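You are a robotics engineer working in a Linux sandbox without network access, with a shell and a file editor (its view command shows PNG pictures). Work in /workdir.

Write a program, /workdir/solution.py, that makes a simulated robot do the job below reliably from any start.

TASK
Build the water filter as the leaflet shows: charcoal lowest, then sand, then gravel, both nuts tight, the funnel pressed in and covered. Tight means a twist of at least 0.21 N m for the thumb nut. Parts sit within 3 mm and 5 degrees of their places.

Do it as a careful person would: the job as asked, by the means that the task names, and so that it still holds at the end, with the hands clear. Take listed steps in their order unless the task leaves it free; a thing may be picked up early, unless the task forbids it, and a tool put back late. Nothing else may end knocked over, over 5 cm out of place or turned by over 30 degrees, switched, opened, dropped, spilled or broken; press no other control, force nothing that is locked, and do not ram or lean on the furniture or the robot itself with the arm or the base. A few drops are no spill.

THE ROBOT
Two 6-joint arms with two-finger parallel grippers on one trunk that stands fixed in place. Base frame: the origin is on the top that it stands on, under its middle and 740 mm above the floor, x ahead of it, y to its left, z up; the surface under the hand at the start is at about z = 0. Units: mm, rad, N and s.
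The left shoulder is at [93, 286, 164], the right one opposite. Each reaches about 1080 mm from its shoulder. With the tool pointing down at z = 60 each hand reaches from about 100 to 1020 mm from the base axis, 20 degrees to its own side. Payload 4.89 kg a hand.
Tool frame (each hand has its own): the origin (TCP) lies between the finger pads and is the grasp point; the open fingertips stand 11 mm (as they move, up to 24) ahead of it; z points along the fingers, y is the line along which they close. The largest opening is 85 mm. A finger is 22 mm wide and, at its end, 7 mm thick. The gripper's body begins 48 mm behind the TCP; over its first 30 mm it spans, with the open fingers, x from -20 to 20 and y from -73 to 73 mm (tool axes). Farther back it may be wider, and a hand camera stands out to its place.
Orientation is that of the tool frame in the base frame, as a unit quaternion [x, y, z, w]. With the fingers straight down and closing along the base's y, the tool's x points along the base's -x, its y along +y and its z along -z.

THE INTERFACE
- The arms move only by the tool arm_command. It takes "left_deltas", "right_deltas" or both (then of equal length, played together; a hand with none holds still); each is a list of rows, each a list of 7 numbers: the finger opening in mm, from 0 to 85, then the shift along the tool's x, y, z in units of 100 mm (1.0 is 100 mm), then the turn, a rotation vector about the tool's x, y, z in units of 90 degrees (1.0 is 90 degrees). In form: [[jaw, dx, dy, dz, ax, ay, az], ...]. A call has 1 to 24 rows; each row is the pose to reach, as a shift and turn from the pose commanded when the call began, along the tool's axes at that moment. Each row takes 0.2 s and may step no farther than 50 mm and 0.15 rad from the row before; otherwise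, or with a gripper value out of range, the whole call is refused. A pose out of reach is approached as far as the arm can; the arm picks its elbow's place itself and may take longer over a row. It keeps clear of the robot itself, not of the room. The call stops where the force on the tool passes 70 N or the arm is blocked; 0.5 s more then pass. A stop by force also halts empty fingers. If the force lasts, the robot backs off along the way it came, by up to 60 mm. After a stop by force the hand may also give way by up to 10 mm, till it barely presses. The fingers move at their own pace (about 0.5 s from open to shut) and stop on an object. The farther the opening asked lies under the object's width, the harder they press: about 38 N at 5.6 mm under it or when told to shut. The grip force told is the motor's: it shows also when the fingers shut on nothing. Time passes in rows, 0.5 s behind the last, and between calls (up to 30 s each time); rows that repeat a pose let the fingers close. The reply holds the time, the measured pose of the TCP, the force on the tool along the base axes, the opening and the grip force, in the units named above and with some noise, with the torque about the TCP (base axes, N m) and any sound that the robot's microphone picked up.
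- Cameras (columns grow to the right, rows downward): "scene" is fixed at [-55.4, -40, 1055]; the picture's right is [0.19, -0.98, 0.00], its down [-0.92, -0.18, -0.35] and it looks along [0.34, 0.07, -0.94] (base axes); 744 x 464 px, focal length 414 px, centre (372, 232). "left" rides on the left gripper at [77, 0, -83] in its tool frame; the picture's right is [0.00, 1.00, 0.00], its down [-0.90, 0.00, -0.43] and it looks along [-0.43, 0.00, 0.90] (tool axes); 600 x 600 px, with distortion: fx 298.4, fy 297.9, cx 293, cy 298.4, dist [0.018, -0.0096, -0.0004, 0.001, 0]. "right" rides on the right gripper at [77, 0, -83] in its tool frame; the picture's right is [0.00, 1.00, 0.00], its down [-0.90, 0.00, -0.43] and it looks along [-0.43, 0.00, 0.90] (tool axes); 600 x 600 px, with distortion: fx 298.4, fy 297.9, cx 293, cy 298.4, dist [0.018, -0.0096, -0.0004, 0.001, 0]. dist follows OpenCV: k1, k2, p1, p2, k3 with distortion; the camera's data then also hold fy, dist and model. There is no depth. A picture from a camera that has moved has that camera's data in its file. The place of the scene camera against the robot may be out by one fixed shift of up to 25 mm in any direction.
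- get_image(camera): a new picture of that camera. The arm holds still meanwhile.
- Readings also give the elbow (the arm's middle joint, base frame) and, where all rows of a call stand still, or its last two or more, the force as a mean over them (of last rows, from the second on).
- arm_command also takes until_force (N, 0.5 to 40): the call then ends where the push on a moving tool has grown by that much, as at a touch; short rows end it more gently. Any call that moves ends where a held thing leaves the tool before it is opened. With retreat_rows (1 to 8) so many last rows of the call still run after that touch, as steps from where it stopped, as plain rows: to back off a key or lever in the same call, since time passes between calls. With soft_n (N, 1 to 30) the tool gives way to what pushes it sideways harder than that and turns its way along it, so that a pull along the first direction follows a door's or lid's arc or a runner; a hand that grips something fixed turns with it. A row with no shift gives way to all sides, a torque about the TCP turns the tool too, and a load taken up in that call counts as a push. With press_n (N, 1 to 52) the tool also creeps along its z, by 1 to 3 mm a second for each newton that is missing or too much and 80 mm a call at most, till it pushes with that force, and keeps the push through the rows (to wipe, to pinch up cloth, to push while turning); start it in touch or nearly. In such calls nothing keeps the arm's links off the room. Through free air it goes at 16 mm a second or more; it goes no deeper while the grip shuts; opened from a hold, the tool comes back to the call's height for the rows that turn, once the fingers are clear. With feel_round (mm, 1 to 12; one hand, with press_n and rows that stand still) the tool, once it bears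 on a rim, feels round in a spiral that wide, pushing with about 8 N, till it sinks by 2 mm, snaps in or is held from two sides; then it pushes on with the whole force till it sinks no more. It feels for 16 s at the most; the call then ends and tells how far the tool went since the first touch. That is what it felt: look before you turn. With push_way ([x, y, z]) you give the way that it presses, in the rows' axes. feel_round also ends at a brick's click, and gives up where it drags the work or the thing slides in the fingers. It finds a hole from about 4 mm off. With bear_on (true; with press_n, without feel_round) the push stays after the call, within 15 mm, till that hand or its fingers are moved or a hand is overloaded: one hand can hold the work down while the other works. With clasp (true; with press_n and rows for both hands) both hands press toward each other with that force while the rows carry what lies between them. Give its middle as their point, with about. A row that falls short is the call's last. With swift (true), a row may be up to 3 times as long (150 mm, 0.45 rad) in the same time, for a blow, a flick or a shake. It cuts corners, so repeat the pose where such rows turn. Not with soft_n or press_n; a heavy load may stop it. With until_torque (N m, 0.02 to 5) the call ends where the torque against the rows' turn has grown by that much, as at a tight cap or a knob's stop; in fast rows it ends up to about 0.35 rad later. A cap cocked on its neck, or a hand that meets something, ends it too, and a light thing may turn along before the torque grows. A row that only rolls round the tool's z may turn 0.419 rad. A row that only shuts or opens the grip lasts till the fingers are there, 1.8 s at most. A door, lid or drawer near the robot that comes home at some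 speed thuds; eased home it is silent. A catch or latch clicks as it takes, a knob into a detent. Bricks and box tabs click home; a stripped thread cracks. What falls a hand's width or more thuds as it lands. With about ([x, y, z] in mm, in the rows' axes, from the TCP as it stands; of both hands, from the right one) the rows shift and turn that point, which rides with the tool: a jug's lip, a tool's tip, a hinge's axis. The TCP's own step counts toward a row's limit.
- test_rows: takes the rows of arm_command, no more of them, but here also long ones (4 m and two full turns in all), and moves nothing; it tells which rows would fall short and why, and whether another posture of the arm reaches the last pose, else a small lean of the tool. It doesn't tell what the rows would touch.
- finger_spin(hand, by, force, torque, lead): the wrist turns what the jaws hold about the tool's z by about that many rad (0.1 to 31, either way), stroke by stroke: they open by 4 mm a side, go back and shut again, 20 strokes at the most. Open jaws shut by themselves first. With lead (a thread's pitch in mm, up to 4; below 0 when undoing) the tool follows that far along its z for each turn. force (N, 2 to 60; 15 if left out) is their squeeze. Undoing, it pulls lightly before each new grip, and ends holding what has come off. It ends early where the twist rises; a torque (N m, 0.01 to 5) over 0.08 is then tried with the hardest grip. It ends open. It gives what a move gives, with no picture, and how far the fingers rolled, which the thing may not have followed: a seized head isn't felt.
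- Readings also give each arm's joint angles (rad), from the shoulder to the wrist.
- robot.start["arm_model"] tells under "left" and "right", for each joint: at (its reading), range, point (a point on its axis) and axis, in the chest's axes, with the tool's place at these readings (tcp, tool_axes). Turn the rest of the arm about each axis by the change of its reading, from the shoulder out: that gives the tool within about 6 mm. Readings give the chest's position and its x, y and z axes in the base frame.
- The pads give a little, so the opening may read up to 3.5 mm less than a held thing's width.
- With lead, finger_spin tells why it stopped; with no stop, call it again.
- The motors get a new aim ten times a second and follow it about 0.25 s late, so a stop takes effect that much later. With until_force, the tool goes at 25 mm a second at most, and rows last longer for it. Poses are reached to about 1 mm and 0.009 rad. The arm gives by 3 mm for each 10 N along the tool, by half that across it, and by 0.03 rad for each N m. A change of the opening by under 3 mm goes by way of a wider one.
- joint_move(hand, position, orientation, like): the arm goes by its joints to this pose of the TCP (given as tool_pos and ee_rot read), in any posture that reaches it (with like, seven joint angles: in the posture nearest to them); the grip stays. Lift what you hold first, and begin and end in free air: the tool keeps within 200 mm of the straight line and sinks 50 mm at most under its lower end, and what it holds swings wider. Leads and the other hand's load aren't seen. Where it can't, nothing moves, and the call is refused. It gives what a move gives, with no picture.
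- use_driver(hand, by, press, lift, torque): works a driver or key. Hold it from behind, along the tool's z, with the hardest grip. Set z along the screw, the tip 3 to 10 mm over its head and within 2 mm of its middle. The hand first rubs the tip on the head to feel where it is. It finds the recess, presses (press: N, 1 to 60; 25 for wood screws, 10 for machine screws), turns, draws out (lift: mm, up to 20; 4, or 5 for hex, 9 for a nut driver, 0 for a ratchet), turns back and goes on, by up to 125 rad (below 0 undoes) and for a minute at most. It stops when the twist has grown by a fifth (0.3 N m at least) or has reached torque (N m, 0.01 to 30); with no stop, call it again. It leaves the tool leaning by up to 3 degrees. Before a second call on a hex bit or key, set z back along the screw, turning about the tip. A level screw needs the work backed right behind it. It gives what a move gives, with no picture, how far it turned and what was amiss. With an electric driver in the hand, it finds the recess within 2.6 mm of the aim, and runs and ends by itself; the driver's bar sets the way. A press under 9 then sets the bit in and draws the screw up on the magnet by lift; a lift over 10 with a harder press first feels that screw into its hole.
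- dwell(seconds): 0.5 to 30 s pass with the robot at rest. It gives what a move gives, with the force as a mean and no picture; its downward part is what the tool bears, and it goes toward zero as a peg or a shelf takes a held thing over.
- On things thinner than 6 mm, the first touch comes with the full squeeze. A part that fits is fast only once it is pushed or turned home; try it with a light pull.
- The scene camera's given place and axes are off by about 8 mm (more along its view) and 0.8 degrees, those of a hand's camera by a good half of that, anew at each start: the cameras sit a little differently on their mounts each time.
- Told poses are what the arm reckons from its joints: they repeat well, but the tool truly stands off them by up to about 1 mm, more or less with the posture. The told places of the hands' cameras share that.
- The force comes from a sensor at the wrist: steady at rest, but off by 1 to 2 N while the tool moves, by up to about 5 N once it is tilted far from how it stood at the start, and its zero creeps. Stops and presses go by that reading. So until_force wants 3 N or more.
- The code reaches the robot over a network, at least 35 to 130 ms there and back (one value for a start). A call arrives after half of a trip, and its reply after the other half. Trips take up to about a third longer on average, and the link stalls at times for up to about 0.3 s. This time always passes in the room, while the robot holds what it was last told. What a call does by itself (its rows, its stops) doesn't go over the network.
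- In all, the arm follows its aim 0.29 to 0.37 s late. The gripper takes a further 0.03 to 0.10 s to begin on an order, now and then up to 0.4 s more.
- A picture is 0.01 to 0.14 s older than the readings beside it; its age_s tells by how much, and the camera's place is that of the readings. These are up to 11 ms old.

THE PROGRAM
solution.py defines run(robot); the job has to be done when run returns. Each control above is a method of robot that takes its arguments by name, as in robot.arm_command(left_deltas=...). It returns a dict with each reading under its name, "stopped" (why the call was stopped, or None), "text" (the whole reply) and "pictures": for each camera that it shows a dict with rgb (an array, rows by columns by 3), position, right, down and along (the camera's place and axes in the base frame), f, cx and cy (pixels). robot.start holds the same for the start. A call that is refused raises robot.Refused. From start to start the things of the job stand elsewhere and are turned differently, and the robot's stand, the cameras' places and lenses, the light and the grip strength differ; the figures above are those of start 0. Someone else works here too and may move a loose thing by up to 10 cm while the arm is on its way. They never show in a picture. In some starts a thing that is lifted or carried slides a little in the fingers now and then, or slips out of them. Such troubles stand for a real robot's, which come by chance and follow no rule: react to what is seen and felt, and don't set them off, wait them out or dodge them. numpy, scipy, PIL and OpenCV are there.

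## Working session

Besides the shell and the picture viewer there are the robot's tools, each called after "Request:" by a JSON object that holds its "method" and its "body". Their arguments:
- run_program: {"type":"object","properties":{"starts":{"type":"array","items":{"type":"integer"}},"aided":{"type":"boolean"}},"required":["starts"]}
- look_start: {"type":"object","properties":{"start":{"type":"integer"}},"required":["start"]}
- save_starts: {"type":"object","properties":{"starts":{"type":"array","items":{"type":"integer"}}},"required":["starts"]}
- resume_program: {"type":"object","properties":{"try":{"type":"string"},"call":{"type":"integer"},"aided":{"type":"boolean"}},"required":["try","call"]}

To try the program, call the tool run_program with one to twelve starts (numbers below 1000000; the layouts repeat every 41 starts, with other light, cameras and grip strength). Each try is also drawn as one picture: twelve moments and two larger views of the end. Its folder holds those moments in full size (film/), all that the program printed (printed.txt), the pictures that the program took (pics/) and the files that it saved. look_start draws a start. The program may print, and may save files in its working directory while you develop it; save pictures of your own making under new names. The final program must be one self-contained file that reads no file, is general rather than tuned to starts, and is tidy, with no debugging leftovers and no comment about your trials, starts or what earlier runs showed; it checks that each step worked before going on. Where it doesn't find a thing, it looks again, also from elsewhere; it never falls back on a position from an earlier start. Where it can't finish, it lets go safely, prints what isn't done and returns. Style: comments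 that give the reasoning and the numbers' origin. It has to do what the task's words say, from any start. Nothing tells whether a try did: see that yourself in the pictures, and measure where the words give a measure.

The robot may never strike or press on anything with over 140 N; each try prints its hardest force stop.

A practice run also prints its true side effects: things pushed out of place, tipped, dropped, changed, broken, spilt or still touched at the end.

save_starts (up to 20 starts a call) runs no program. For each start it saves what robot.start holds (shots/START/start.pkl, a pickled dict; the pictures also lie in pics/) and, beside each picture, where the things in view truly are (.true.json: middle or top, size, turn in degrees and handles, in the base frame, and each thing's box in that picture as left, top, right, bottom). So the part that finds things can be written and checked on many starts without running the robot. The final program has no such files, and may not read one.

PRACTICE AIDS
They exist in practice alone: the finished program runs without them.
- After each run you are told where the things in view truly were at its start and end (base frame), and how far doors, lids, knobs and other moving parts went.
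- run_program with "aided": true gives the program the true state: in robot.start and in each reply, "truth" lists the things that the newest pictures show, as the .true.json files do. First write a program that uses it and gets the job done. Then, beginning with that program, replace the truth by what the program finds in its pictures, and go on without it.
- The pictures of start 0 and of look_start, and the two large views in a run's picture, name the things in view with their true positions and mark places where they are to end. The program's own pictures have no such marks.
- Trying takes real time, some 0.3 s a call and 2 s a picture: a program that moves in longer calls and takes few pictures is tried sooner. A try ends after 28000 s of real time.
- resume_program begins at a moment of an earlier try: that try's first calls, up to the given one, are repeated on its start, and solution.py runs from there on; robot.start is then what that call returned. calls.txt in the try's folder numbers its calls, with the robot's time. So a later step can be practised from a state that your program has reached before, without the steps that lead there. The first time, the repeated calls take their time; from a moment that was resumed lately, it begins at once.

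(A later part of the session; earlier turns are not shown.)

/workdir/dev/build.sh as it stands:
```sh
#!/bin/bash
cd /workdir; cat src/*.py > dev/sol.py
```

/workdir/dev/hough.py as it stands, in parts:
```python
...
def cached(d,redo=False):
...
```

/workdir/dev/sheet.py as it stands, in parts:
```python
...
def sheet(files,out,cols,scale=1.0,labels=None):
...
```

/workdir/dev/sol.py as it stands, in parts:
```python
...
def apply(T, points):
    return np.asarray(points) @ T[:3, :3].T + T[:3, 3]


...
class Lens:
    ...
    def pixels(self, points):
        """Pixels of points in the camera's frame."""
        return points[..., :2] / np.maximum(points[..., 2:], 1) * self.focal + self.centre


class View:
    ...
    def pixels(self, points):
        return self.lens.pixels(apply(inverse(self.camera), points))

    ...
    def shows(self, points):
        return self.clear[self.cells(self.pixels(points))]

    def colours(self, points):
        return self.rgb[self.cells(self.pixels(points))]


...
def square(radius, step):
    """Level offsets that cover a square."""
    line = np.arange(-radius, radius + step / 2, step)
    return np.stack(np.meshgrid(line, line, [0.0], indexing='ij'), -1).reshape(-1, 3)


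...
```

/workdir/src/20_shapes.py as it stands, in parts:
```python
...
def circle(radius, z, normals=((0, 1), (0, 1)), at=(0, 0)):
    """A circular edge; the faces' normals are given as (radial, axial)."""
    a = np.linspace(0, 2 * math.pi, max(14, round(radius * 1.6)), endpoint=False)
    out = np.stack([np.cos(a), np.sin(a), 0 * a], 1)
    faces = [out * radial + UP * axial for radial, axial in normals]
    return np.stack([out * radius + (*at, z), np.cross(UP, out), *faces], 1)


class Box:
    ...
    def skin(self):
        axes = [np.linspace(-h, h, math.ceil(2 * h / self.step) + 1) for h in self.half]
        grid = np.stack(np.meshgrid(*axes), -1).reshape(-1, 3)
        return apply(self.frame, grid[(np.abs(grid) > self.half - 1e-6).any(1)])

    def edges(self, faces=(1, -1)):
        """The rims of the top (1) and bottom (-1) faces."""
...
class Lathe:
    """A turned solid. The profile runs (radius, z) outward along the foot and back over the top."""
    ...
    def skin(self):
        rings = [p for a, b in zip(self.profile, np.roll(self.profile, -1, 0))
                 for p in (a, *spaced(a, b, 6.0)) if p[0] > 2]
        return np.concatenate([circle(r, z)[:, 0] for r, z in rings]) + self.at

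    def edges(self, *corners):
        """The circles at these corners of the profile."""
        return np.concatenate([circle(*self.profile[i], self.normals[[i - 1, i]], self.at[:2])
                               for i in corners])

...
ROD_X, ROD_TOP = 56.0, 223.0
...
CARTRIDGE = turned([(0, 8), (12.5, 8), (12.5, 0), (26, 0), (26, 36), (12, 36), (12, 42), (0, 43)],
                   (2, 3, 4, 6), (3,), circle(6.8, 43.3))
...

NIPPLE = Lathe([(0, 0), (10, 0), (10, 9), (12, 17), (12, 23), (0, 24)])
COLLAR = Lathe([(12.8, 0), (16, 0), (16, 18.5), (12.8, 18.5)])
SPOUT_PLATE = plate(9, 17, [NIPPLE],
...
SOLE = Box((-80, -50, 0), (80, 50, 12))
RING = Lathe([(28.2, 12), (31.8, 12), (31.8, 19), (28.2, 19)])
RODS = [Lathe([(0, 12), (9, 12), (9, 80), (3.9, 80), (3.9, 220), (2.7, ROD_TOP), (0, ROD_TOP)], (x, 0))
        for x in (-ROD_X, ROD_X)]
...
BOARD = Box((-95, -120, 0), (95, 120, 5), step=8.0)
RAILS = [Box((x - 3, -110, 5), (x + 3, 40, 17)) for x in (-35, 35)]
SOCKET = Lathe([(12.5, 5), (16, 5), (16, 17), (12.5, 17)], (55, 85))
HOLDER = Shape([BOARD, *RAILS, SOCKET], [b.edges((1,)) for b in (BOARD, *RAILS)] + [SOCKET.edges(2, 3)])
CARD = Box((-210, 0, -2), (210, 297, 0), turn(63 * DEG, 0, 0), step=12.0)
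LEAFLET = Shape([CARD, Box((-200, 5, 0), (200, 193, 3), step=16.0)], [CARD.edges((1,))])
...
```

View /workdir/view/a.png

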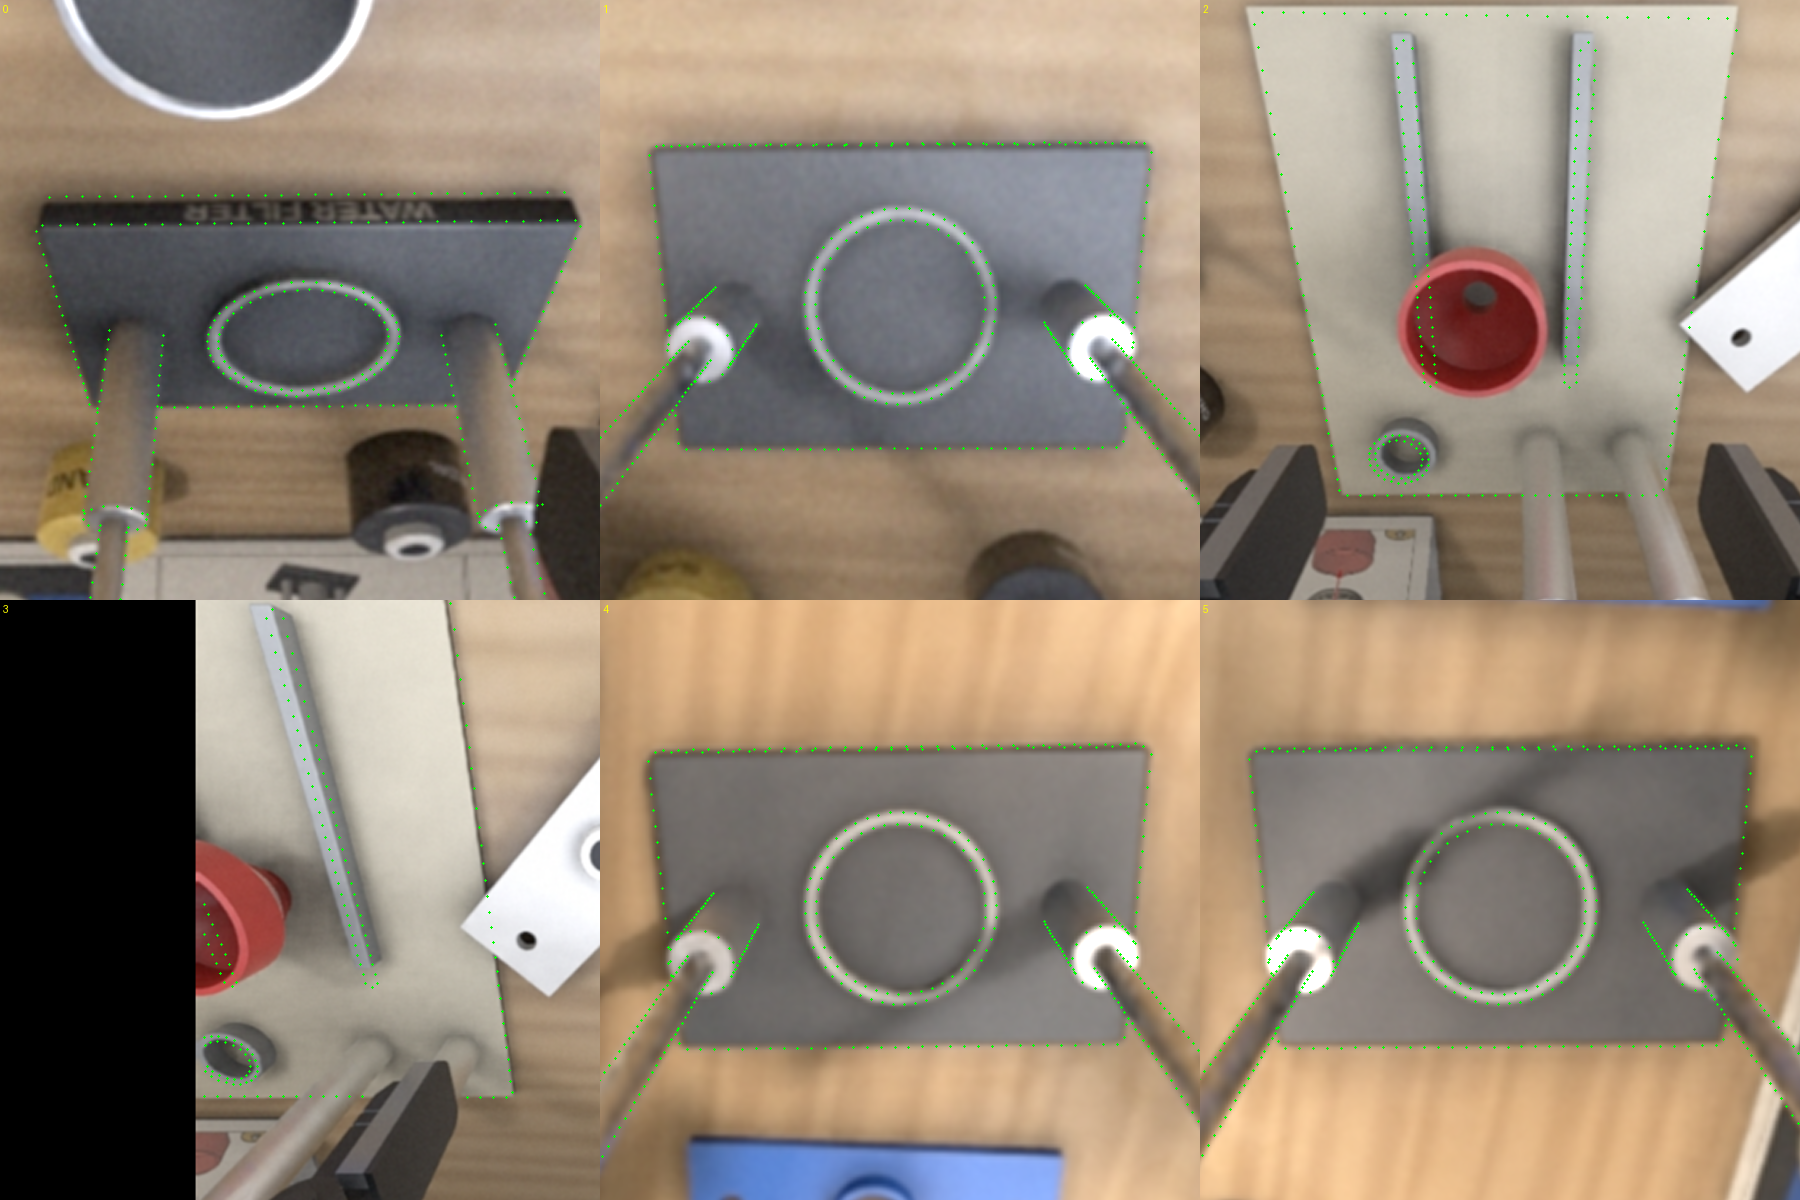

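```bash
cd /workdir && python - <<'EOF'
s=open('src/20_shapes.py').read()
s=s.replace("(31.8, 19), (28.2, 19)","(31.8, 18), (28.2, 18)").replace("(2.7, ROD_TOP)","(3, ROD_TOP)")
s=s.replace("(x - 3, -110, 5), (x + 3, 40, 17)) for x in (-35, 35)","(x - 4, -110, 5), (x + 4, 30, 17)) for x in (-34, 34)")
s=s.replace("SOCKET = Lathe([(12.5, 5), (16, 5), (16, 17), (12.5, 17)], (55, 85))","SOCKET = Lathe([(12.5, 5), (16.5, 5), (16.5, 17), (12.5, 17)], (53, 85))")
s=s.replace("[b.edges((1,)) for b in (BOARD, *RAILS)] + [SOCKET.edges(2, 3)])","[b.edges((1,)) for b in (BOARD, *RAILS)])")
s=s.replace("(0, 0), (10, 0), (10, 9), (12, 17), (12, 23), (0, 24)","(0, 0), (10, 0), (10, 9), (11.5, 17), (11.5, 22.5), (0, 24)")
s=s.replace("(16, 18.5), (12.8, 18.5)","(16, 18.3), (12.8, 18.3)")
open('src/20_shapes.py','w').write(s)
EOF
bash dev/build.sh; cat > dev/t4.py <<'EOF'
from hough import *
from collections import defaultdict
def chroma(rgb):
    l=np.log(np.asarray(rgb,float)+8); return np.stack([l[...,0]-l[...,1],l[...,2]-l[...,1],l.mean(-1)],-1)
G=defaultdict(list)
for d in [f'runs/010_start{s}' for s in (0,7,12,13,22,25)]:
    L,V,th=cached(d,True)
    for h in L:
        C=[]
        g=square(150,10)+(280,0,0)
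        for v in V:
            if v.hand!=h: continue
            c=chroma(v.colours(g[v.shows(g)])); c=c[(c[:,0]-c[:,1]>0.3)&(c[:,0]-c[:,1]<1.1)]
            if len(c)>50: v.tab=np.median(c,0); C.append(v.tab)
        tab=np.median(C,0); print(d,h,tab,np.std(C,0))
        for t in th:
            for v in V:
                if v.hand==h and v.shows(t.middle) and t.shape is not LEAFLET:
                    p=t.skin(); p=t.middle+(p-t.middle)*0.8; p=p[v.shows(p)]
                    c=np.median(chroma(v.colours(p)),0); G[t.name].append(c-tab)
                    if t.shape is CARTRIDGE:
                        a=np.median(chroma(v.colours(apply(t.pose,circle(20,36)[:,0]))),0); b=np.median(chroma(v.colours(apply(t.pose,circle(9.3,43)[:,0]))),0)
                        G[t.name+' top-nipple'].append(a-b)
for k in sorted(G): A=np.array(G[k]); print(f'{k:32s}',len(A),np.percentile(A,10,0),np.median(A,0),np.percentile(A,90,0))
EOF
python dev/t4.py
```

```text
runs/010_start0 82 0.47 [-3.05  1.43  6.52  2.04  0.48  1.57  6.14 -0.43  0.21  0.3  -1.51  0.41] [-0.98 -0.04]
runs/010_start0 left [ 0.22 -0.31  4.62] [0.01 0.01 0.06]
runs/010_start0 right [ 0.2  -0.29  4.91] [0.01 0.01 0.13]
runs/010_start7 69 0.4 [  3.72   0.97   4.25   0.41   1.05   0.54  -0.91   0.42 -14.15   2.46  -4.07   2.72] [-1.31  0.59]
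runs/010_start7 left [ 0.18 -0.28  4.8 ] [0.01 0.01 0.04]
runs/010_start7 right [ 0.14 -0.25  4.92] [0.   0.01 0.12]
runs/010_start12 67 0.41 [-3.35 -5.44  5.41  0.81 -3.49 -0.19  2.04  1.47 -3.35  3.13 -3.84  0.75] [-0.58  0.9 ]
runs/010_start12 left [ 0.16 -0.27  4.68] [0.01 0.01 0.04]
runs/010_start12 right [ 0.17 -0.25  4.95] [0.01 0.01 0.1 ]
runs/010_start13 74 0.41 [ 0.05  0.77 -5.39  1.    5.09 -9.23 -1.79 -0.48 -8.91 -1.82  0.61 -6.57] [-0.24 -0.78]
runs/010_start13 left [ 0.21 -0.32  4.77] [0.01 0.01 0.07]
runs/010_start13 right [ 0.17 -0.3   4.81] [0.01 0.02 0.09]
runs/010_start22 79 0.54 [ -1.91   1.84 -10.53   1.08  -0.77  -1.34   3.57  -8.65   1.74   1.45   0.17  -0.21] [-0.27  0.58]
runs/010_start22 left [ 0.15 -0.25  4.72] [0.   0.01 0.05]
runs/010_start22 right [ 0.17 -0.24  4.66] [0.01 0.02 0.12]
runs/010_start25 74 0.43 [ 1.53 -2.28 -1.57 -7.44  2.17 -3.86 -2.09  0.31  9.32 -1.87  0.72 -1.97] [ 0.32 -1.03]
runs/010_start25 left [ 0.18 -0.3   4.72] [0.   0.01 0.04]
runs/010_start25 right [ 0.13 -0.28  4.78] [0.01 0.01 0.12]
charcoal cartridge               63 [-0.17  0.19 -1.15] [-0.15  0.24 -0.72] [-0.13  0.26 -0.31]
charcoal cartridge top-nipple    63 [-0.01 -0.   -1.5 ] [ 0.    0.02 -1.26] [ 0.02  0.04 -0.94]
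filter stand                     67 [-0.19  0.23 -0.79] [-0.18  0.26 -0.45] [-0.16  0.28 -0.23]
funnel                           62 [ 0.81  0.08 -1.43] [ 0.94  0.15 -1.12] [ 1.07  0.19 -0.83]
funnel lid                       58 [-0.15  0.17 -0.07] [-0.14  0.19  0.15] [-0.13  0.2   0.5 ]
gravel cartridge                 64 [-0.18  0.21 -0.47] [-0.16  0.24 -0.16] [-0.15  0.26  0.09]
gravel cartridge top-nipple      64 [-0.03  0.02 -0.58] [-0.02  0.04 -0.54] [-0.01  0.05 -0.41]
parts holder                     59 [-0.15  0.15  0.06] [-0.15  0.16  0.22] [-0.14  0.18  0.32]
sand cartridge                   58 [-0.04 -0.45 -0.37] [-0.02 -0.34  0.09] [ 0.02 -0.19  0.34]
sand cartridge top-nipple        58 [ 0.12 -0.63 -0.44] [ 0.14 -0.58 -0.39] [ 0.15 -0.42 -0.29]
spacer sleeve                    87 [-0.15  0.11 -0.1 ] [-0.13  0.14  0.09] [-0.1   0.26  0.24]
spout plate                      22 [-0.19  0.25  0.41] [-0.17  0.26  0.61] [-0.17  0.26  0.68]
steel cup                        50 [-0.17  0.05 -0.66] [-0.14  0.21 -0.36] [-0.02  0.26 -0.14]
thumb nut                        116 [-0.08 -0.87 -1.2 ] [ 0.08 -0.75 -0.5 ] [ 0.13 -0.39  0.42]
top plate                        43 [-0.56  0.69 -0.3 ] [-0.48  0.74  0.07] [-0.42  0.79  0.19]
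```

```bash
cd /workdir && cat > dev/t3.py <<'EOF'
from hough import *
ims=[]
for s in (0,7,12,13,22,25):
    L,V,th=cached(f'runs/010_start{s}')
    for h in L:
        v=[v for v in V if v.hand==h][2]
        row=[]
        for sg in (-1,1):
            # rectify on the plane of the pad face y=sg*42.5
            x=np.arange(-25,25,1/5.);z=np.arange(25,-35,-1/5.)
            P=np.stack(np.broadcast_arrays(x[None,:]*sg,sg*42.5,z[:,None]),-1)
            im=cv2.remap(v.rgb,v.pixels(apply(v.tool,P)).astype(np.float32),None,cv2.INTER_CUBIC)
            im=(255*np.clip(im/200,0,1)**0.6).astype(np.uint8)
            for a in (-11,11):
                for b in (11,-26.5): cv2.drawMarker(im,(int((a+25)*5),int((25-b)*5)),(0,255,0),cv2.MARKER_CROSS,9)
            row.append(im)
        ims.append(np.hstack(row))
sheet(ims,'view/a.png',4,0.95)
EOF
python dev/t3.py
```

```text
(no output)
```

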